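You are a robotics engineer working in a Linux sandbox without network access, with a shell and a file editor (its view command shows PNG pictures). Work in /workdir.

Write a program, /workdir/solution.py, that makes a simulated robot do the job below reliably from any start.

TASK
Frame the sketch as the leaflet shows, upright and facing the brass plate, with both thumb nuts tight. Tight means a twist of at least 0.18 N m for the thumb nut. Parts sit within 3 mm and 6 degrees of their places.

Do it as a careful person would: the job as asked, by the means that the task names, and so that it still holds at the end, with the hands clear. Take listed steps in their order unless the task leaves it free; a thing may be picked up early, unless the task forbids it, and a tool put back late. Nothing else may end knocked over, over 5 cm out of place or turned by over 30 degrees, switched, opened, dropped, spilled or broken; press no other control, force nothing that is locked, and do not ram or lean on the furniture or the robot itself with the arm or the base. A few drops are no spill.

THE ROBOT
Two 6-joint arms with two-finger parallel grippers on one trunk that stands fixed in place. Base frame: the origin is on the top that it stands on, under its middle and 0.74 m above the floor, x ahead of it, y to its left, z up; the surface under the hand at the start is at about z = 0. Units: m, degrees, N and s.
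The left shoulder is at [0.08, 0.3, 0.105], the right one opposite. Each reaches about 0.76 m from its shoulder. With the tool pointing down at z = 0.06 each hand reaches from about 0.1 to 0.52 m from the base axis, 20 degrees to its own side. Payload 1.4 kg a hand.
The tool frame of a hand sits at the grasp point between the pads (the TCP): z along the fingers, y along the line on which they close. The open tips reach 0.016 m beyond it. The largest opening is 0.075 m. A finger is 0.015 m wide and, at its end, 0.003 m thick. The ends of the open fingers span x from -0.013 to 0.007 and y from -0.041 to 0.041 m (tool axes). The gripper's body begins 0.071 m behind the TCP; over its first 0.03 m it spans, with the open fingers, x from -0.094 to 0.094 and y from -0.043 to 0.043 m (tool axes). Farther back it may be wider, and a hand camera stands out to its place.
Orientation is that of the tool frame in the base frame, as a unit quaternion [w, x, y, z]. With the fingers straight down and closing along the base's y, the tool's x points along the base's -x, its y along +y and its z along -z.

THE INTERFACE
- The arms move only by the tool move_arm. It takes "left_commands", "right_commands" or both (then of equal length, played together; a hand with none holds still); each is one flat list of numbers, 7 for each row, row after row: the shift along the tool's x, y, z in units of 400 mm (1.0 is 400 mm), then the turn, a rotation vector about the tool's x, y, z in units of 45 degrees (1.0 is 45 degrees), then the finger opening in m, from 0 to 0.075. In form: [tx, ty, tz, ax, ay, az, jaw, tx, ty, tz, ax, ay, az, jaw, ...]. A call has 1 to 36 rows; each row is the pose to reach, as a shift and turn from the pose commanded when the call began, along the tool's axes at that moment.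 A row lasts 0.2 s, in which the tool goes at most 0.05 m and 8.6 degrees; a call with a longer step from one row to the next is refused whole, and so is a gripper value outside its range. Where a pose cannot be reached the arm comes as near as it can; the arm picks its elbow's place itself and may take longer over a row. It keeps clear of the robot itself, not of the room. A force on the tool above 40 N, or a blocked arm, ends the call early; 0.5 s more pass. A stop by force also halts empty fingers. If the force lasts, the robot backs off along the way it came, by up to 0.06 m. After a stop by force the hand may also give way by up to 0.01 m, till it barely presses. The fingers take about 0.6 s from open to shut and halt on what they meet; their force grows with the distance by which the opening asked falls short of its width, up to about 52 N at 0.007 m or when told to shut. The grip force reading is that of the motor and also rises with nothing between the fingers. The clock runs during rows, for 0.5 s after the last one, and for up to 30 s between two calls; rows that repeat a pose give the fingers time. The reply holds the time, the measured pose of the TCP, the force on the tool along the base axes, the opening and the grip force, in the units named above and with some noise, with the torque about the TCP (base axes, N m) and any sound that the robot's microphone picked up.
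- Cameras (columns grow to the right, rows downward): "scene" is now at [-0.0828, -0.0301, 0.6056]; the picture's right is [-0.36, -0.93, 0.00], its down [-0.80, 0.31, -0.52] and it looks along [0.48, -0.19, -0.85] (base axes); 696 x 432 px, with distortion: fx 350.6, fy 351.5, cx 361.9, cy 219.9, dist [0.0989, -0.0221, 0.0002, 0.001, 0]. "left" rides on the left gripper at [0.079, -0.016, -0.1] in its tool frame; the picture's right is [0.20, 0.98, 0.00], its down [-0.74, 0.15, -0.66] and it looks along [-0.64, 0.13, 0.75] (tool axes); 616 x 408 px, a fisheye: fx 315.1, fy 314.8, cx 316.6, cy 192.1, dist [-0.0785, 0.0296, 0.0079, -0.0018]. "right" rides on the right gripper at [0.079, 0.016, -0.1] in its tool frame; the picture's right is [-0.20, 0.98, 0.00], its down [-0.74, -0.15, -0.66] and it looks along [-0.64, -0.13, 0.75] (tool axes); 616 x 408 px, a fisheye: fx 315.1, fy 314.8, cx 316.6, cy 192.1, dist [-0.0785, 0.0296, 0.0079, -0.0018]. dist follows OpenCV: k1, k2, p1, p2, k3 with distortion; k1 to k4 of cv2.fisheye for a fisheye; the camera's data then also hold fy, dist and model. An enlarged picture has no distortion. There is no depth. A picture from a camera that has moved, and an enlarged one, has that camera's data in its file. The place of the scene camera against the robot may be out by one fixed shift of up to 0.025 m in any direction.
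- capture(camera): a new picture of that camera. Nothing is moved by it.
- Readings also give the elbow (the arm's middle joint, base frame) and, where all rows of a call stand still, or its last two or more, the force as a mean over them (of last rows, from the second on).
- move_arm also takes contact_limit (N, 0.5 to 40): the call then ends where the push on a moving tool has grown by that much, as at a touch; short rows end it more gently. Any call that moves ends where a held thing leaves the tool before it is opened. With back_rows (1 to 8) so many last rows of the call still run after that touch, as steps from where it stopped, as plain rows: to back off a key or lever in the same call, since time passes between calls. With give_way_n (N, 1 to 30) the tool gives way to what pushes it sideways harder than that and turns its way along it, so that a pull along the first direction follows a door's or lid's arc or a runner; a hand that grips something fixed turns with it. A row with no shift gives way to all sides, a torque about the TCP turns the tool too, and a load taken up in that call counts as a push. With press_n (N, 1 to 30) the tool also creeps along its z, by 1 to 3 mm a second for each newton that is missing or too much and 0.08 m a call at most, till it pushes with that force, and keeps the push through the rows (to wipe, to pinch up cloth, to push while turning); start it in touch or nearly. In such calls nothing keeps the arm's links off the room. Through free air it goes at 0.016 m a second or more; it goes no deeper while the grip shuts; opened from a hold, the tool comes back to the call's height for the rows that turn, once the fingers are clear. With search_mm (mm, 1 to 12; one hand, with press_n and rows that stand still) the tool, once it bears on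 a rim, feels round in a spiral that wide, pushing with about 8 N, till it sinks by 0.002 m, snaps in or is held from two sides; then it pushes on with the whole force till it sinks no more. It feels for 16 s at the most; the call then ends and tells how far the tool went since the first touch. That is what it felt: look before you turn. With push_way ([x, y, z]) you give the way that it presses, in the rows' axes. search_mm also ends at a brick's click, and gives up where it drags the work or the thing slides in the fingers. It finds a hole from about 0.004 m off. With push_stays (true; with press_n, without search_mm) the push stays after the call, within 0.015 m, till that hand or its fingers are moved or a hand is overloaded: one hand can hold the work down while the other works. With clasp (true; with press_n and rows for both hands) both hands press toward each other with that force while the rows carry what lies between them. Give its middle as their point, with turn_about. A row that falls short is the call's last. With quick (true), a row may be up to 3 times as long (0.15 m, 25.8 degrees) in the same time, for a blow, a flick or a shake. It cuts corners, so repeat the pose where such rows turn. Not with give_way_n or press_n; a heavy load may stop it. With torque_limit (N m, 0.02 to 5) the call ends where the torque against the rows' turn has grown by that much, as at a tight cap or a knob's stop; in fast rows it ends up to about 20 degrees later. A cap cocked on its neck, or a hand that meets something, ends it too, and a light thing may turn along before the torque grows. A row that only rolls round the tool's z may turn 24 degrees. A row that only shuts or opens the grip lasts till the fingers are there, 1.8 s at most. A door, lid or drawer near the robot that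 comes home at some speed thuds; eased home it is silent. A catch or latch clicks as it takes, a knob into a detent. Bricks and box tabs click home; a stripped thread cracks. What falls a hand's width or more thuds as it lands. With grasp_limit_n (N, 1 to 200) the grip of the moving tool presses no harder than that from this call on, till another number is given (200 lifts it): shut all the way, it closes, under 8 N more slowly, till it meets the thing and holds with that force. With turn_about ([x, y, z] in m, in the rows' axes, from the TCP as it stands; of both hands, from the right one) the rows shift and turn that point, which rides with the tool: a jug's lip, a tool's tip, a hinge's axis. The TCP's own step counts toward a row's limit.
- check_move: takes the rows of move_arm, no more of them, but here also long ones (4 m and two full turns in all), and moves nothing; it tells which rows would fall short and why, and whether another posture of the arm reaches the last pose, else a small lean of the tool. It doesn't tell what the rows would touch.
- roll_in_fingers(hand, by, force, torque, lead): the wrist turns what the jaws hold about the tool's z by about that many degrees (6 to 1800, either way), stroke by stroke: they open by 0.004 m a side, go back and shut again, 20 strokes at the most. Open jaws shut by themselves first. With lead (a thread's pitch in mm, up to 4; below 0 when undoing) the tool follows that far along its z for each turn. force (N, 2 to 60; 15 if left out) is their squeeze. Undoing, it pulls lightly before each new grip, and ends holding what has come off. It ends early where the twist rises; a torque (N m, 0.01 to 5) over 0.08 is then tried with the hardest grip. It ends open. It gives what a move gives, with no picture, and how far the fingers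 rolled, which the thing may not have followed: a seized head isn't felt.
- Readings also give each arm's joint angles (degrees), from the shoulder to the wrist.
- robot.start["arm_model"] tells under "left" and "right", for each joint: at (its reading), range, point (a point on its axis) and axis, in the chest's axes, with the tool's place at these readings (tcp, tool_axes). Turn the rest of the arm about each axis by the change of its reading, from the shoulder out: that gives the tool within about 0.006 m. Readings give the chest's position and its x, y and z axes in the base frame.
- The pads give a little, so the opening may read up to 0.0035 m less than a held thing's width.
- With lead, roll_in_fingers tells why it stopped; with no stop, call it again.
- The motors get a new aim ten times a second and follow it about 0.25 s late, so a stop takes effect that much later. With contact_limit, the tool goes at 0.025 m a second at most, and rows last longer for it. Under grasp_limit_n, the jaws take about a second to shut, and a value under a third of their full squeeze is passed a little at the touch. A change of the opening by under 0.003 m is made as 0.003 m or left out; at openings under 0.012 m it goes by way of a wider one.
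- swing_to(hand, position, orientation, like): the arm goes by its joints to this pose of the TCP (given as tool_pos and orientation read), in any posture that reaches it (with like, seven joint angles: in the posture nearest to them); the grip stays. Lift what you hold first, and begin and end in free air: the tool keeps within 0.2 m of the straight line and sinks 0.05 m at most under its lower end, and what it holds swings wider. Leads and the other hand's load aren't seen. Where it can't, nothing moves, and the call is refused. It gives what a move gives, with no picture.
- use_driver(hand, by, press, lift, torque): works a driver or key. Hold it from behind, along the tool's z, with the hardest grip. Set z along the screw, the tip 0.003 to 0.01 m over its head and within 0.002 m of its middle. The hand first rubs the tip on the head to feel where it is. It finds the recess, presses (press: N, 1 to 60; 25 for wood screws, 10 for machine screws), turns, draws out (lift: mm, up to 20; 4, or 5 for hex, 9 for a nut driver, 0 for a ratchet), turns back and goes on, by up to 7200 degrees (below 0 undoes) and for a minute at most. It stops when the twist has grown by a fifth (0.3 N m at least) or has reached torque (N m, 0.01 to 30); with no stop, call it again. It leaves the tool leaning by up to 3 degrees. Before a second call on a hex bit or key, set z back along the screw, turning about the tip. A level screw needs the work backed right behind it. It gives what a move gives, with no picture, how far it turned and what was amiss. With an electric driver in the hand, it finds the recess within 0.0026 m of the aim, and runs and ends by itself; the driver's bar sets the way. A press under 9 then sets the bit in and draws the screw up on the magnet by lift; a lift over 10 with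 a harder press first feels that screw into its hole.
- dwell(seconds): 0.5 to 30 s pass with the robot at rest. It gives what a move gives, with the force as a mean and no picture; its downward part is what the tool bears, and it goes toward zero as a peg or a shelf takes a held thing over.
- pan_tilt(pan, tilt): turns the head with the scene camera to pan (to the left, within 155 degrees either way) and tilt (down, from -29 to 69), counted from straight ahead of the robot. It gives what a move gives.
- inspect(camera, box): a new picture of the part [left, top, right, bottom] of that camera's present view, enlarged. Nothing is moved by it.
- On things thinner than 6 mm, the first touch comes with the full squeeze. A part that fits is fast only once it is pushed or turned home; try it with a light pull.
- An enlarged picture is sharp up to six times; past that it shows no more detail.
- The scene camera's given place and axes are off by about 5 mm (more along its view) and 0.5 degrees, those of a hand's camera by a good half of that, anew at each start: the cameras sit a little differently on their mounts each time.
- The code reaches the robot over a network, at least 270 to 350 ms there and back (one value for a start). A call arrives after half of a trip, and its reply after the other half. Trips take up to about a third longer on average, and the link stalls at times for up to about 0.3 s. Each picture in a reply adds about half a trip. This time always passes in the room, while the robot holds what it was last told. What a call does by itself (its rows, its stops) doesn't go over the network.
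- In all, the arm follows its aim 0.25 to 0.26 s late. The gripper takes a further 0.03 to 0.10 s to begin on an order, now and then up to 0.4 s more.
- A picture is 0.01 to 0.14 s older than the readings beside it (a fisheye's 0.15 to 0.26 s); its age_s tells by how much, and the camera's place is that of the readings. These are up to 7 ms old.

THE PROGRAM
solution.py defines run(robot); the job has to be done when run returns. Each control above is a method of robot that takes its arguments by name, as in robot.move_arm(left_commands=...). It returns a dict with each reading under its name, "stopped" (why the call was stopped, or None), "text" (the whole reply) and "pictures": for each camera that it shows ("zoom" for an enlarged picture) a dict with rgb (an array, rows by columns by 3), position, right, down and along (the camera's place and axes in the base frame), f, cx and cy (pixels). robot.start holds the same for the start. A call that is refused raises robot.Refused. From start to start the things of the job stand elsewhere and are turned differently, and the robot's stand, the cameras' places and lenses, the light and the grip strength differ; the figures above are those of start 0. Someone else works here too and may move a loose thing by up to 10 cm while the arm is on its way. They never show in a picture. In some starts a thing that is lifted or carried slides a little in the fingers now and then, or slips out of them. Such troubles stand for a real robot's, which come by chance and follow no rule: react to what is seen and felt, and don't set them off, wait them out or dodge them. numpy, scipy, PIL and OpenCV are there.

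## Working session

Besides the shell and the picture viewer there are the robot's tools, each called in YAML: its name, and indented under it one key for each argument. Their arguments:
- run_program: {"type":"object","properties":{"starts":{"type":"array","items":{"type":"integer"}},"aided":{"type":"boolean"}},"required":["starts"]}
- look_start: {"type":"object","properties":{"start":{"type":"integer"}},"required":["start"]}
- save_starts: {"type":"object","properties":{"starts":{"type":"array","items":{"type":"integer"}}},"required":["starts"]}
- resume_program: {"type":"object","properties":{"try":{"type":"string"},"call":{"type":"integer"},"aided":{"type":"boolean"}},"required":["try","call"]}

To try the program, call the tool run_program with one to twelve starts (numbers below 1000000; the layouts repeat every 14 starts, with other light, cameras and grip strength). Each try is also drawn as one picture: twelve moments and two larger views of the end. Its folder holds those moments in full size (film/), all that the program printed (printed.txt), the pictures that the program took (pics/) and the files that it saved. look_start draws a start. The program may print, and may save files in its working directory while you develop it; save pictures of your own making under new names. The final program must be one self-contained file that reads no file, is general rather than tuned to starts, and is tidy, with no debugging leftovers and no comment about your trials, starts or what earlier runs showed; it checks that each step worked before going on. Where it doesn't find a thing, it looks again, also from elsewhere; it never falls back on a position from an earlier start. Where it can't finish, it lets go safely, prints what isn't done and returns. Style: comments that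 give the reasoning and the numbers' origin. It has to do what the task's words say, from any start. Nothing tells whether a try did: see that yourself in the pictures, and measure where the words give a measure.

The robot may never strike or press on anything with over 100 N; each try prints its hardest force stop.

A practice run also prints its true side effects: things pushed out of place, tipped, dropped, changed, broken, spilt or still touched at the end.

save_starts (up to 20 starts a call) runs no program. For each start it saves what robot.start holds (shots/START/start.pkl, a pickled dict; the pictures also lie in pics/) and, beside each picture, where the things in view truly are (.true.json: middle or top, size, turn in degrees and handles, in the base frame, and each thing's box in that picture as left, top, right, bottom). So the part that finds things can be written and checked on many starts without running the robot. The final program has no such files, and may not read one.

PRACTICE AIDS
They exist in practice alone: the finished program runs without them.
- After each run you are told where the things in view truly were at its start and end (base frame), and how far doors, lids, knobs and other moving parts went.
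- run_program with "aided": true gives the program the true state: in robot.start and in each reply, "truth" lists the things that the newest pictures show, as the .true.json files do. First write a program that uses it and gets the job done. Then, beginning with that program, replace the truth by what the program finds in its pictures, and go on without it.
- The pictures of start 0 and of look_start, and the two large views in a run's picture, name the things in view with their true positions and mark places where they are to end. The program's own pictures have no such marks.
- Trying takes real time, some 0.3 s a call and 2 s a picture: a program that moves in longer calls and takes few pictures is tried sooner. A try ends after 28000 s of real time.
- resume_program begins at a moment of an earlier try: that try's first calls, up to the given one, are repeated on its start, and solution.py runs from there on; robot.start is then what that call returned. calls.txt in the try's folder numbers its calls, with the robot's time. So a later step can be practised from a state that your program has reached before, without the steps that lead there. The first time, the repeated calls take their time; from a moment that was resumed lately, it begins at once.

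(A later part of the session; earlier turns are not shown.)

```bash
cd /workdir; ls; wc -l src/*.py; cat src/00_head.py src/10_geometry.py src/20_shapes.py
```

```text
dev
pics
runs
shots
solution.py
src
start0
   11 src/00_head.py
  151 src/10_geometry.py
  180 src/20_shapes.py
  150 src/30_belief.py
  263 src/40_pictures.py
  159 src/50_arm.py
  196 src/60_scene.py
  138 src/70_plans.py
   73 src/80_handling.py
 1321 total
"""Assembles the standing frame."""

import functools
import itertools
from dataclasses import dataclass

import cv2
import numpy as np
from scipy.ndimage import gaussian_filter1d
from scipy.spatial.distance import cdist
from scipy.spatial.transform import Rotation
# ---------------------------------------------------------------- poses
# Metres and radians throughout. A pose is a 4x4 matrix; most helpers take stacks of them.

MM, DEG = 1e-3, np.pi / 180
EX, EY, EZ = np.eye(3)


def pose(R=np.eye(3), p=(0, 0, 0)):
    M = np.eye(4)
    M[:3, :3], M[:3, 3] = R, p
    return M


def shift(x=0.0, y=0.0, z=0.0):
    return pose(p=(x, y, z))


def spin(axis, angle):
    """Turn about x, y or z (axis 0, 1, 2); the angle may be an array."""
    angle = np.asarray(angle, float)
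    M = np.tile(np.eye(4), angle.shape + (1, 1))
    i, j = (axis + 1) % 3, (axis + 2) % 3
    M[..., i, i] = M[..., j, j] = np.cos(angle)
    M[..., j, i] = np.sin(angle)
    M[..., i, j] = -M[..., j, i]
    return M


def inv(M):
    out = np.zeros_like(M)
    out[..., :3, :3] = np.swapaxes(M[..., :3, :3], -1, -2)
    out[..., :3, 3] = -np.einsum("...ji,...j->...i", M[..., :3, :3], M[..., :3, 3])
    out[..., 3, 3] = 1
    return out


def apply(M, points):
    """Points (n, 3) under one pose or under a stack of poses."""
    offset = M[:3, 3] if M.ndim == 2 else M[..., None, :3, 3]
    return np.asarray(points) @ np.swapaxes(M[..., :3, :3], -1, -2) + offset


def step(d):
    """The pose of a small move d = (shift, rotation vector)."""
    return pose(Rotation.from_rotvec(d[3:]).as_matrix(), d[:3])


def unstep(M):
    return np.r_[M[:3, 3], Rotation.from_matrix(M[:3, :3]).as_rotvec()]


def between(A, B, fractions):
    d = unstep(inv(A) @ B)
    return np.array([A @ step(d * f) for f in fractions])


def adjoint(M):
    """Takes small moves in the axes of M to moves in the axes that M is given in."""
    R, out = M[:3, :3], np.zeros((6, 6))
    out[:3, :3] = out[3:, 3:] = R
    out[:3, 3:] = np.cross(M[:3, 3], R.T).T
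    return out


def on_table(x, y, yaw):
    return shift(x, y) @ spin(2, yaw)


def heading(v):
    return np.arctan2(v[..., 1], v[..., 0])


def wrap(angle):
    return (angle + np.pi) % (2 * np.pi) - np.pi


def norm(v):
    return np.linalg.norm(v, axis=-1)


def box_corners(lo, hi):
    return np.array(list(itertools.product(*zip(lo, hi))), float)


# ---------------------------------------------------------------- the arm's geometry
# Link lengths and ranges are those of robot.start["arm_model"], with the joints renamed
# (turn, shoulder, elbow, wrist pitch, wrist yaw, roll) and the left arm's mirrored signs undone.

FOOT = {"left": (0.06, 0.3, 0.105), "right": (0.06, -0.3, 0.105)}
LINKS = [((0, 0, 0), 2), ((0.02, 0, 0), 1), ((0, 0, 0.264), 1),
         ((-0.06, 0, 0.245), 1), ((0, 0, 0.074), 0), ((0, 0, 0), 2)]
TCP = np.array([0.044, 0, 0.1663])
Q_LOW = np.array([-148, -88, 26, -88, -88, -118]) * DEG   # elbow: 12 degrees short of straight
Q_HIGH = np.array([148, 118, 175, 88, 88, 118]) * DEG
DOWN = spin(1, np.pi)                                     # fingers down, the camera toward -x


def link_frames(hand, q):
    """Frames of the six links and of the tool, (..., 7, 4, 4)."""
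    q, M, frames = np.asarray(q), shift(*FOOT[hand]), []
    for i, (offset, axis) in enumerate(LINKS):
        M = M @ shift(*offset) @ spin(axis, q[..., i])
        frames.append(M)
    return np.stack(frames + [M @ shift(*TCP)], -3)


def forward(hand, q):
    return link_frames(hand, q)[..., 6, :, :]


def inverse(hand, M):
    """Joint angles (elbow up) for tool poses; out of reach gives a straight elbow, which is out of range."""
    wrist = M[..., :3, 3] - M[..., :3, :3] @ TCP - FOOT[hand]
    turn = heading(wrist)
    R = spin(2, -turn) @ M
    pitch = np.arctan2(R[..., 0, 2], R[..., 2, 2]) % (2 * np.pi)
    yaw = np.arcsin(np.clip(-R[..., 1, 2], -1, 1))
    roll = np.arctan2(R[..., 1, 0], R[..., 1, 1])
    out = norm(wrist[..., :2]) - 0.02 - 0.074 * np.sin(pitch)
    up = wrist[..., 2] - 0.074 * np.cos(pitch)
    a, b = 0.264, np.hypot(0.245, 0.06)
    bend = np.arccos(np.clip((out ** 2 + up ** 2 - a * a - b * b) / (2 * a * b), -1, 1))
    shoulder = np.arctan2(out, up) - np.arctan2(b * np.sin(bend), a + b * np.cos(bend))
    elbow = bend + np.arctan2(0.06, 0.245)
    return np.stack([turn, shoulder, elbow, pitch - shoulder - elbow, yaw, roll], -1)


def range_left(q):
    """How far the tightest joint is from its end."""
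    return np.minimum(q - Q_LOW, Q_HIGH - q).min(-1)


def joint_axes(frames):
    return np.stack([frames[..., i, :3, axis] for i, (_, axis) in enumerate(LINKS)], -2)


def joint_twists(frames):
    """6x6: how each joint moves what lies beyond it, as a small move about the origin."""
    axes = joint_axes(frames)
    return np.hstack([np.cross(frames[:6, :3, 3], axes), axes]).T


def gravity_load(frames):
    """Rough torque of the arm's own weight on each joint (N m); only its trend matters."""
    places, axes = frames[..., :3, 3], joint_axes(frames)
    load = np.zeros(axes.shape[:-1])
    for link, mass in ((1, 1.4), (2, 1.0), (3, 0.8), (5, 0.9)):
        middle = (places[..., link, :] + places[..., link + 1, :]) / 2
        torque = np.cross(middle[..., None, :] - places[..., :link + 1, :], -9.81 * mass * EZ)
        load[..., :link + 1] += (torque * axes[..., :link + 1, :]).sum(-1)
    return load
# ---------------------------------------------------------------- the parts' shapes
# Sizes in millimetres, measured from close pictures. Each part's origin is the middle of its foot.

class Shape:
    """What a part looks like (its edges, a sample every millimetre) and the boxes that it fills."""

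    def __init__(self, colour):
        self.colour = colour
        self.samples = np.zeros((0, 13))   # point, direction, the two faces' normals, number of the edge
        self.rounds = []                   # upright cylinders, whose outline depends on the view
        self.boxes = []
        self.hull = []                     # fewer boxes, to keep clear of
        self.brass_marks = []              # points that tell its front from its back
        self.rests = [np.eye(4)]           # the ways in which it can lie on the table
        self.twins = [np.eye(4)]           # the turns that leave it as good as it was
        self.turn_symmetry = 2             # how often it looks the same in a full turn

    def add_samples(self, points, directions, one, other):
        columns = np.broadcast_arrays(np.asarray(points) * MM, directions, one, other)
        number = np.full((len(points), 1), len(self.samples))
        self.samples = np.vstack([self.samples, np.hstack([*columns, number])])

    def edge(self, a, b, one, other):
        a, b = np.array(a, float), np.array(b, float)
        n = max(1, round(norm(b - a)))
        self.add_samples(a + np.outer((np.arange(n) + 0.5) / n, b - a), (b - a) / norm(b - a), one, other)

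    def line_loop(self, corners, normal):
        for a, b in zip(corners, corners[1:] + corners[:1]):
            self.edge(a, b, normal, normal)

    def rectangle(self, x0, x1, y0, y1, z, normal=EZ):
        self.line_loop([(x0, y0, z), (x1, y0, z), (x1, y1, z), (x0, y1, z)], normal)

    def circle(self, x, radius, z, normal=EZ, rim=False):
        for quarter in range(4):
            n = int(np.ceil(radius * np.pi / 2))
            angle = (quarter + (np.arange(n) + 0.5) / n) * np.pi / 2
            out = np.c_[np.cos(angle), np.sin(angle), np.zeros(n)]
            self.add_samples((x, 0, z) + radius * out, np.cross(EZ, out), normal, out if rim else normal)

    def prism(self, outline, height):
        """The outline runs anticlockwise. Inside corners lie in the dark and are left out."""
        corners = np.c_[outline, np.zeros(len(outline))]
        runs = np.roll(corners, -1, 0) - corners
        normals = np.cross(runs / norm(runs)[:, None], EZ)
        for i, (a, run) in enumerate(zip(corners, runs)):
            self.edge(a, a + run, normals[i], -EZ)
            self.edge(a + height * EZ, a + run + height * EZ, normals[i], EZ)
            if np.cross(normals[i - 1], normals[i])[2] > 0:
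                self.edge(a, a + height * EZ, normals[i - 1], normals[i])

    def fill(self, lo, hi):
        self.boxes.append(np.array([lo, hi], float) * MM)

    def block(self, length, width, height):
        x, y = length / 2, width / 2
        self.prism([(-x, -y), (x, -y), (x, y), (-x, y)], height)
        self.set_size(length, width, height)

    def set_size(self, *size):
        self.size = np.array(size) * MM
        self.hull.append(np.array([self.size * (-0.5, -0.5, 0), self.size * (0.5, 0.5, 1)]))

    def corners(self):
        return box_corners(*self.hull[0])

    def skin(self):
        """Points on the hull, at most 15 mm apart."""
        points = []
        for lo, hi in self.hull:
            steps = [np.linspace(a, b, int((b - a) / (15 * MM)) + 2) for a, b in zip(lo, hi)]
            grid = np.array(list(itertools.product(*steps)))
            points.append(grid[((grid == lo) | (grid == hi)).any(1)])
        return np.vstack(points)

    def edges_from(self, eye):
        """The samples on edges that face the eye, which is given in the part's axes."""
        towards = eye - self.samples[:, :3]
        facing = np.maximum((towards * self.samples[:, 6:9]).sum(1), (towards * self.samples[:, 9:12]).sum(1))
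        found = [self.samples[facing > 0]]
        for x, radius, z0, z1 in self.rounds:
            away = eye[:2] - (x * MM, 0)
            for side in (-1, 1):
                angle = heading(away) + side * np.arccos(min(1, radius * MM / norm(away)))
                outline = np.zeros((round(z1 - z0), 13))
                outline[:, :2] = np.array([x + radius * np.cos(angle), radius * np.sin(angle)]) * MM
                outline[:, 2] = (z0 + 0.5 + np.arange(len(outline))) * MM
                outline[:, 5], outline[:, 12] = 1, -len(found)
                found.append(outline)
        return np.vstack(found)


ROD_X, ROD_TOP = 79 * MM, 145 * MM
BASE_TOP, POCKET_FLOOR, SIDE_TOP = 18 * MM, 15 * MM, 117 * MM
HOLE_X = 3 * MM            # a side's hole lies this far behind its middle
GROOVE_PITCH = 11.2 * MM
SLOT_PITCH, SLOT_FLOOR = 40 * MM, 5 * MM


def base_shape():
    """The brass plate marks the front, which is toward -y."""
    shape = Shape("slate")
    shape.block(210, 80, 17.7)
    shape.fill((-105, -40, 0), (105, 40, 17.7))
    shape.rectangle(-35, 35, -37, -25, 18.2)
    shape.brass_marks = np.array([(x, -31, 18) for x in range(-30, 31, 5)]) * MM
    shape.turn_symmetry = 1
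    for side in (-1, 1):
        shape.rectangle(side * 63, side * 89, -19, 19, 17.7)
        shape.rounds.append((side * 79, 2.7, 22, 125))
        shape.circle(side * 79, 1.9, 145)
        shape.fill((side * 79 - 2.1, -2.1, 18), (side * 79 + 2.1, 2.1, 144))
        shape.hull.append(np.array([(side * 79 - 3, -3, 0), (side * 79 + 3, 3, 145)]) * MM)
    return shape


def side_shape():
    """The three grooves are on the face toward -x."""
    shape = Shape("wood")
    outline = [(12, -18), (12, 18), (-12, 18)]
    for y in (11.2, 0, -11.2):
        outline += [(-12, y + 2.4), (-5, y + 2.4), (-5, y - 2.4), (-12, y - 2.4)]
    shape.prism(outline + [(-12, -18)], 102)
    shape.set_size(24, 36, 102)
    shape.turn_symmetry = 1
    shape.twins.append(shift(z=102 * MM) @ spin(0, np.pi))
    lying = spin(1, 90 * DEG) @ shift(z=-51 * MM)
    shape.rests += [shift(z=height * MM) @ spin(0, roll * DEG) @ lying for roll, height in ((90, 18), (0, 12), (180, 12))]
    shape.rectangle(-0.65, 6.65, -3.65, 3.65, 102)
    shape.rectangle(-0.65, 6.65, -3.65, 3.65, 0, -EZ)
    shape.fill((-5, -18, 0), (12, 18, 102))
    for y0, y1 in ((-18, -13.6), (-8.8, -2.4), (2.4, 8.8), (13.6, 18)):
        shape.fill((-12, y0, 0), (-4, y1, 102))
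    return shape


def rail_shape():
    shape = Shape("wood")
    shape.block(184, 36, 14)
    shape.fill((-92, -18, 0), (92, 18, 14))
    shape.twins.append(spin(2, np.pi))
    for x in (-79, 79):
        shape.circle(x, 4, 14)
        shape.circle(x, 4, 0, -EZ)
    return shape


def rack_shape():
    shape = Shape("wood")
    shape.block(160, 110, 24)
    shape.fill((-80, -55, 0), (80, 55, 24))
    for y in (-40, 0, 40):
        shape.rectangle(-71.5, 71.5, y - 2.4, y + 2.4, 24)
    return shape


def sheet_shape(colour, window=False):
    shape = Shape(colour)
    shape.block(140, 2.9, 96)
    strips = [(-70, 70, 0, 96)]
    if window:
        strips = [(-70, -50, 0, 96), (50, 70, 0, 96), (-70, 70, 0, 14), (-70, 70, 82, 96)]
        for side in (-1, 1):
            shape.line_loop([(x, side * 1.45, z) for x, z in ((-50, 14), (50, 14), (50, 82), (-50, 82))], side * EY)
    for x0, x1, z0, z1 in strips:
        shape.fill((x0, -1.45, z0), (x1, 1.45, z1))
    return shape


def nut_shape():
    shape = Shape("brass")
    shape.set_size(26, 26, 18)
    shape.turn_symmetry = 360
    shape.circle(0, 11, 18, rim=True)
    shape.circle(0, 12.7, 2, -EZ, rim=True)
    shape.rounds.append((0, 12.7, 2, 16))
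    shape.fill((-10, -10, 0), (10, 10, 18))
    return shape
```

```bash
cd /workdir; cat src/30_belief.py src/40_pictures.py
```

```text
# ---------------------------------------------------------------- what is where
# The readings are several degrees and millimetres off, and the parts fit within one millimetre.
# So one Kalman filter holds the errors of arms and cameras together with the parts' poses.
# Everything that has a pose is a node: locate() gives that pose and how it moves with the state.

def spread(shift_mm, turn_deg):
    """Six standard deviations for a pose."""
    return np.r_[np.broadcast_to(shift_mm, 3) * MM, np.broadcast_to(turn_deg, 3) * DEG]


class Belief:
    def __init__(self):
        self.x, self.P = np.zeros(0), np.zeros((0, 0))

    def add(self, sigmas):
        block = slice(len(self.x), len(self.x) + len(sigmas))
        self.x, self.P = np.pad(self.x, (0, len(sigmas))), np.pad(self.P, (0, len(sigmas)))
        self.loosen(block, sigmas)
        return block

    def loosen(self, block, sigmas):
        self.P[block, block] += np.diag(np.square(sigmas))

    def fade(self, block, keep, sigmas):
        """Keeps that share of what is known of the block and draws the rest anew."""
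        keep = np.broadcast_to(keep, len(sigmas))
        self.x[block] *= keep
        self.P[block] *= keep[:, None]
        self.P[:, block] *= keep
        self.loosen(block, sigmas * np.sqrt(1 - keep ** 2))

    def update(self, node, viewer, misfit):
        """misfit(pose of node as viewer sees it) gives residuals of unit spread and their slopes."""
        prior = self.x.copy()
        for _ in range(3):
            M, H = relation(node, viewer)
            residuals, slopes = misfit(M)
            weight = slopes.T @ slopes
            gain = self.P @ H.T @ np.linalg.inv(np.eye(6) + weight @ H @ self.P @ H.T)
            self.x = prior + gain @ (weight @ H @ (self.x - prior) - slopes.T @ residuals)
        self.P -= gain @ weight @ H @ self.P
        self.P = (self.P + self.P.T) / 2


def relation(node, viewer):
    """The node's pose in the viewer's axes, and how the state moves it along its own axes."""
    (M, J), (V, K) = node.locate(), viewer.locate()
    return inv(V) @ M, adjoint(inv(M)) @ (J - K)


class Node:
    """Something that rides on a parent node. The table is the node without a parent."""

    def __init__(self, belief, parent=None, local=np.eye(4), sigmas=np.zeros(6)):
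        self.belief, self.parent, self.local = belief, parent, local
        self.block = belief.add(sigmas)

    def locate(self):
        if self.parent is None:
            return np.eye(4), np.zeros((6, len(self.belief.x)))
        M, J = self.parent.locate()
        M = M @ self.local @ step(self.belief.x[self.block])
        J[:, self.block] += adjoint(M)
        return M, J

    @property
    def pose(self):
        return self.locate()[0]

    def seen_from(self, viewer):
        return inv(viewer.pose) @ self.pose

    def doubt(self, viewer):
        """Covariance of the pose relative to the viewer, along the node's own axes."""
        H = relation(self, viewer)[1]
        return H @ self.belief.P @ H.T

    def put(self, parent, local, sigmas):
        """Starts anew from a guess."""
        self.parent, self.local = parent, local
        self.belief.fade(self.block, 0.0, sigmas)

    def hand_to(self, parent, twin=np.eye(4)):
        """Rides on that parent from now on, without moving. A twin gives a symmetric part other axes."""
        belief = self.belief
        M, H = relation(self, parent)
        self.parent, self.local, H = parent, M @ twin, adjoint(inv(twin)) @ H
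        belief.x[self.block] = 0
        belief.P[self.block] = H @ belief.P
        belief.P[:, self.block] = belief.P @ H.T

    def loosen(self, sigmas):
        self.belief.loosen(self.block, sigmas)


class Tool(Node):
    """The true tool frame: each joint is off by a constant, by sag under load and by its play."""
    PLAY = np.full(6, 0.1 * DEG)

    def __init__(self, belief, hand):
        self.belief, self.hand = belief, hand
        self.q = None
        self.foot = belief.add(spread(12, 0.2))
        self.offset = belief.add(np.array([1.5, 1.5, 1.5, 3, 3, 3]) * DEG)
        self.sag = belief.add(np.array([0, 0.1, 0.1, 0.3, 0.3, 0.3]) * DEG)   # per N m
        self.play = belief.add(self.PLAY)

    def read(self, q):
        if self.q is not None:
            moved = np.abs(q - self.q) / DEG
            self.belief.fade(self.play, np.exp(-moved / 2), self.PLAY)
            self.belief.loosen(self.offset, 0.005 * DEG * np.sqrt(moved))
        self.q = q

    def error(self, q):
        x = self.belief.x
        return x[self.offset] + x[self.play] + x[self.sag] * gravity_load(link_frames(self.hand, q))

    def frames(self, q):
        """The true frames of links and tool at the readings q."""
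        return step(self.belief.x[self.foot]) @ link_frames(self.hand, q + self.error(q))

    def readings_for(self, M):
        """The readings at which the tool truly has the poses M."""
        true = inverse(self.hand, inv(step(self.belief.x[self.foot])) @ M)
        return true - self.error(true - self.belief.x[self.offset])

    def locate(self):
        frames = self.frames(self.q)
        twists = joint_twists(frames)
        J = np.zeros((6, len(self.belief.x)))
        J[:, self.foot] = np.eye(6)
        J[:, self.offset] = J[:, self.play] = twists
        J[:, self.sag] = twists * gravity_load(frames)
        return frames[6], J


class Part(Node):
    """lift is how far it is drawn straight up after the grip, and the hand's last stretch down to it."""

    def __init__(self, belief, name, shape, grips=(), lift=0.04, mass=0.04):
        super().__init__(belief)
        self.name, self.shape, self.grips, self.lift, self.mass = name, shape, grips, lift, mass

    @property
    def found(self):
        return self.parent is not None

    def corners(self):
        return apply(self.pose, np.vstack([box_corners(*box) for box in self.shape.hull]))
# ---------------------------------------------------------------- pictures

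def project(lens, P):
    """Pixels of points given in the camera's axes."""
    z = np.maximum(P[..., 2], 1e-3)
    x, y, k = P[..., 0] / z, P[..., 1] / z, lens.get("dist")
    if lens.get("model") == "fisheye":
        r = norm(P[..., :2]) + 1e-12
        angle = np.arctan2(r, P[..., 2])
        a = np.minimum(angle, 1.5) ** 2
        scale = angle * (1 + a * (k[0] + a * (k[1] + a * (k[2] + a * k[3])))) / r
        x, y = P[..., 0] * scale, P[..., 1] * scale
    elif k is not None:
        a = np.minimum(x * x + y * y, 3.0)
        scale = 1 + a * (k[0] + a * (k[1] + a * k[4]))
        x, y = (x * scale + 2 * k[2] * x * y + k[3] * (a + 2 * x * x),
                y * scale + 2 * k[3] * x * y + k[2] * (a + 2 * y * y))
    # Whole pictures count cx and cy from the first pixel's corner, enlarged ones from its middle.
    uv = np.stack([lens["cx"] + lens["f"] * x, lens["cy"] + lens.get("fy", lens["f"]) * y], -1)
    return uv if k is None else uv - 0.5


def given_pose(data):
    u, _, vt = np.linalg.svd(np.array([data["right"], data["down"], data["along"]]).T)
    return pose(u @ vt, data["position"])


class Lens:
    """A camera's optics and frame size."""

    def __init__(self, data):
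        self.data, self.size = data, np.array(data["rgb"].shape[1::-1])

    def pixels(self, M, points):
        return project(self.data, apply(M, points))

    def shows(self, M, points, border=5):
        P = apply(M, points)
        uv = project(self.data, P)
        # The fisheye's corners are black from about 62 degrees off its axis.
        return (uv > border).all(-1) & (uv < self.size - 1 - border).all(-1) & (P[..., 2] > 0.5 * norm(P))

    def slopes(self, M, points):
        """How the pixels move with a small move of the part: (n, 2, 6)."""
        moved = self.pixels(np.array([M @ step(d) for d in 1e-5 * np.eye(6)]), points)
        return np.moveaxis(moved - self.pixels(M, points), 0, -1) / 1e-5


class Picture(Lens):
    """Colours are logarithms, so that neither the light's strength nor its cast matters."""

    def __init__(self, data, camera):
        super().__init__(data)
        self.camera = camera
        self.log = np.log(cv2.GaussianBlur(data["rgb"].astype(np.float32), (0, 0), 0.6) + 8)
        red, green, blue = cv2.split(self.log)
        # Hue counts double, since shadows hardly change it.
        self.channels = cv2.merge([(red + green + blue) / 3, 2 * (red - green), 1.2 * (green - blue)])
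        smooth = cv2.GaussianBlur(self.channels, (0, 0), 1.0)
        self.gradient = [cv2.Sobel(smooth, -1, *order) / 8 for order in ((1, 0), (0, 1))]
        self.grain = max(float(np.median(norm(self.gradient[0][::4, ::4]))), 0.002)

    def lookup(self, image, uv):
        u, v = np.moveaxis(np.clip(np.rint(uv), 0, self.size - 1).astype(int), -1, 0)
        return image[..., v, u]

    def colours(self):
        """For each material, how much each pixel looks like it (0 to 1), judged against the bare table."""
        red, green, blue = cv2.split(cv2.GaussianBlur(self.log, (0, 0), 0.6) - self.camera.table_colour)
        redness, yellowness = red - green, green - blue

        def ramp(value, start, end):
            return np.clip((value - start) / (end - start), 0, 1)

        golden = ramp(yellowness - 1.3 * np.maximum(redness, 0.1), 0.1, 0.3)
        return {"brass": golden * ramp(redness, 0.02, 0.08),
                "wood": ramp(redness, 0.07, 0.14) * (1 - golden),
                "slate": ramp(yellowness, -0.01, -0.05) * ramp(green, -0.1, -0.25) * ramp(abs(redness), 0.12, 0.07)}

    def edge_distances(self):
        """For eight directions of the normal, each pixel's distance to such an edge."""
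        gx, gy = self.gradient
        xx, yy, xy = (np.einsum("ijk,ijk->ij", a, b) for a, b in ((gx, gx), (gy, gy), (gx, gy)))
        strength = np.sqrt(np.hypot(xx - yy, 2 * xy))
        direction = np.arctan2(2 * xy, xx - yy) / 2 / np.pi * 8
        edge = (strength > 3.5 * self.grain) & (strength > 0.7 * cv2.dilate(strength, np.ones((3, 3))))
        off = [~(edge & (abs((direction - k + 4) % 8 - 4) < 0.9)) for k in range(8)]
        return np.array([cv2.distanceTransform(mask.astype(np.uint8), cv2.DIST_L2, 3) for mask in off])

    def nearest_edges(self, uv, normals, reach):
        """Offset along each normal to the likeliest edge within reach, and a weight for its strength."""
        offsets = np.arange(-reach - 3, reach + 3.01, 0.5)
        profile = 0
        for along in (-3, -1.5, 0, 1.5, 3):
            start = uv + along * normals[:, ::-1] * (1, -1)
            line = (start[:, None] + offsets[:, None] * normals[:, None]).astype(np.float32)
            profile = profile + cv2.remap(self.channels, line, None, cv2.INTER_LINEAR, borderMode=cv2.BORDER_REPLICATE)
        slope = norm(gaussian_filter1d(profile / 5, 1.6, axis=1, order=1)) * 2 / self.grain
        before, here, after = slope[:, :-2], slope[:, 1:-1], slope[:, 2:]
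        offsets = offsets[1:-1]
        peak = (here >= before) & (here > after) & (abs(offsets) <= reach)
        merit = peak * np.minimum(here, 8 + here / 8) * np.exp(-(offsets / reach) ** 2)
        best = np.arange(len(uv)), merit.argmax(1)
        between_samples = (before - after)[best] / np.minimum((before - 2 * here + after)[best], -1e-6) / 4
        weight = np.clip((here[best] - 1.5) / 2.5, 0, 1) * peak[best]
        return offsets[best[1]] + np.clip(between_samples, -0.25, 0.25), weight


def behind_boxes(points, eye, boxes):
    """Whether the line from each point to the eye passes through a box; a box doesn't hide its own edges."""
    rays = eye - points
    rays[abs(rays) < 1e-9] = 1e-9
    hidden = np.zeros(len(points), bool)
    for lo, hi in boxes:
        a, b = (lo + 0.2 * MM - points) / rays, (hi - 0.2 * MM - points) / rays
        enter, leave = np.minimum(a, b).max(1), np.maximum(a, b).min(1)
        hidden |= (leave > np.maximum(enter, 0)) & (enter < 1)
    return hidden


def behind_balls(points, eye, balls):
    rays, centres = points - eye, balls[:, :3] - eye
    length = norm(rays)[:, None]
    along = np.clip(rays @ centres.T / length, 0, length)
    return ((centres ** 2).sum(1) - 2 * along * (rays @ centres.T / length) + along ** 2 < balls[:, 3] ** 2).any(1)


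# ---------------------------------------------------------------- matching a shape to a picture

class Match:
    """Lays a part's edges on a picture. M is the part's pose in the camera's axes;
    hidden(points in the camera's axes) tells what other things cover."""

    def __init__(self, picture, shape, M, hidden):
        self.picture, self.shape, self.M = picture, shape, M
        eye = inv(M)[:3, 3]
        samples = shape.edges_from(eye)
        samples = samples[picture.shows(M, samples[:, :3])]
        per_mm = norm(self.runs(samples))
        spacing = np.clip(per_mm.sum() / 400, 2.5, 8)
        samples = samples[np.diff(np.cumsum(per_mm) // spacing, prepend=0) > 0]
        covered = behind_boxes(samples[:, :3], eye, shape.boxes) | hidden(apply(M, samples[:, :3]))
        self.samples = samples[~covered]
        self.points = self.samples[:, :3]
        self.lengths = np.maximum(norm(self.runs(self.samples)), spacing)
        # Edges that fall nearly on one line in the picture share one vote.
        uv, normals = picture.pixels(M, self.points), self.normals()
        apart = uv[:, None] - uv
        across = abs(np.einsum("ijk,ik->ij", apart, normals))
        along = np.maximum(1 - norm(apart) / 10, 0) * (across < 2.5) * (abs(normals @ normals.T) > 0.9)
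        self.votes = (along * (self.samples[:, 12, None] == self.samples[:, 12])).sum(1) / np.maximum(along.sum(1), 1e-9)

    @staticmethod
    def all_in_view(shape, M):
        points = shape.edges_from(inv(M)[:3, 3])[:, :3]
        return points[~behind_boxes(points, inv(M)[:3, 3], shape.boxes)]

    def runs(self, samples):
        ends = [self.picture.pixels(self.M, samples[:, :3] + k * MM * samples[:, 3:6]) for k in (-0.5, 0.5)]
        return ends[1] - ends[0]

    def normals(self):
        runs = self.runs(self.samples)
        return runs[:, ::-1] * (-1, 1) / (norm(runs)[:, None] + 1e-9)

    def guesses(self, doubt, hidden, count=4):
        """A few likely poses: random tries within the doubt, narrowed round by round about the best."""
        picture, rng = self.picture, np.random.default_rng(0)
        chosen = np.unique(np.linspace(0, len(self.points) - 1, 160).astype(int))
        inner = self.inner_points(hidden)
        points = np.vstack([self.points[chosen], inner])
        direction = np.rint(heading(self.normals()[chosen]) / np.pi * 8).astype(int) % 8
        root = np.linalg.cholesky(doubt + 1e-12 * np.eye(6))
        slopes = picture.slopes(self.M, points) @ root
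        variances, modes = np.linalg.eigh(np.einsum("nij,nik->jk", slopes, slopes) / len(points))
        sizes = np.sqrt(np.maximum(variances, 1e-6))       # pixels moved by one standard deviation
        if sizes.max() < 1:
            return [self.M]
        start, slopes = picture.pixels(self.M, points), (slopes @ modes).reshape(-1, 6)
        tries, tolerance, n = rng.normal(size=(2500, 6)) * 1.4, max(sizes.max() / 3, 1.2), len(chosen)
        while True:
            uv = start + (tries @ slopes.T).reshape(len(tries), -1, 2)
            inside = ((uv > 0) & (uv < picture.size)).all(-1)
            u, v = np.moveaxis(np.clip(np.rint(uv[:, :n]), 0, picture.size - 1).astype(int), -1, 0)
            near = 1 / (1 + (picture.edge_distances[direction, v, u] / tolerance) ** 2)
            merit = np.average(np.where(inside[:, :n], near, 0.35), 1, self.votes[chosen]) - 0.003 * (tries ** 2).sum(1)
            if len(inner):
                coloured = picture.lookup(picture.colours[self.shape.colour], uv[:, n:])
                merit += 0.7 * np.where(inside[:, n:], coloured, 0.6).mean(1)
            last, best = tolerance < 1.5, []
            order = tries[np.argsort(-merit)[:600]]
            while len(order) and len(best) < (count if last else 25):
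                best.append(order[0])
                order = order[norm((order - order[0]) * sizes) > (2.5 if last else 0.8 * tolerance)]
            if last:
                return [self.M @ step(root @ modes @ z) for z in best]
            tolerance /= 1.8
            jitter = rng.normal(size=(50, len(best), 6)) * np.minimum(1.2 * tolerance / sizes, 0.6)
            jitter[0] = 0
            tries = (np.array(best) + jitter).reshape(-1, 6)

    def inner_points(self, hidden):
        """Points within the part that should show its colour."""
        if self.shape.colour is None:
            return np.zeros((0, 3))
        lo, hi = self.shape.boxes[0]
        points = lo + (hi - lo) * np.random.default_rng(0).uniform(0.05, 0.95, (60, 3))
        return points[self.picture.shows(self.M, points) & ~hidden(apply(self.M, points))]

    def colour_share(self, hidden):
        uv = self.picture.pixels(self.M, self.inner_points(hidden))
        return self.picture.lookup(self.picture.colours[self.shape.colour], uv).mean() if len(uv) > 5 else 1.0

    def marks_seen(self):
        if len(self.shape.brass_marks) == 0:
            return 0.0
        uv = self.picture.pixels(self.M, self.shape.brass_marks)
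        return self.picture.lookup(self.picture.colours["brass"], uv).mean()

    def convinces(self, hidden):
        return self.quality + 0.5 * min(self.colour_share(hidden), 0.4) > 0.65 and self.surprise < 45

    def refine(self, expected, doubt):
        """Gauss-Newton on the distances to the nearest edges, with the expected pose as a prior."""
        firmness = np.linalg.inv(doubt + 1e-12 * np.eye(6))
        edge = np.unique(self.samples[:, 12], return_inverse=True)[1]
        # Bevels and contact shadows put a whole edge off by about 0.15 mm, however many samples it has.
        bias = 0.25 + 0.15 * MM * self.picture.data["f"] / norm(apply(self.M, self.points))
        for reach in (5, 4, 3, 2.5):
            uv, self.normal = self.picture.pixels(self.M, self.points), self.normals()
            offset, strength = self.picture.nearest_edges(uv, self.normal, reach)
            self.target = uv + offset[:, None] * self.normal
            for _ in range(2):
                fits = self.votes ** 2 * strength / (1 + (self.distances(self.M) / (bias + reach / 8)) ** 2) ** 2
                self.weight = np.sqrt(fits / (0.5 + np.bincount(edge, fits)[edge] * bias ** 2 / 2))
                residuals, slopes = self.misfit(self.M)
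                pull = firmness @ unstep(inv(expected) @ self.M)
                self.M = self.M @ step(-np.linalg.solve(slopes.T @ slopes + firmness, slopes.T @ residuals + pull))
        moved = unstep(inv(expected) @ self.M)
        self.surprise = moved @ firmness @ moved
        self.fits = strength * np.exp(-0.5 * (self.distances(self.M) / (bias + 0.5)) ** 2)
        self.quality = np.average(self.fits, weights=self.votes)
        self.explained = ((self.fits - 0.4) * self.votes * self.lengths).sum()   # pixels of edge found, less those missed
        return self

    def distances(self, M):
        return ((self.picture.pixels(M, self.points) - self.target) * self.normal).sum(1)

    def misfit(self, M):
        slopes = np.einsum("ni,nij->nj", self.normal, self.picture.slopes(M, self.points))
        return self.weight * self.distances(M), self.weight[:, None] * slopes


def best_match(picture, shape, M, doubt, hidden):
    """The best fit near the expected pose M, or None if too little of the part is in view."""
    first = Match(picture, shape, M, hidden)
    if len(first.points) < 12:
        return None
    matches = [Match(picture, shape, guess, hidden) for guess in first.guesses(doubt, hidden)]
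    matches = [match.refine(M, doubt) for match in matches if len(match.points) >= 12]
    return max(matches, key=lambda match: match.quality - 0.004 * match.surprise, default=None)
```

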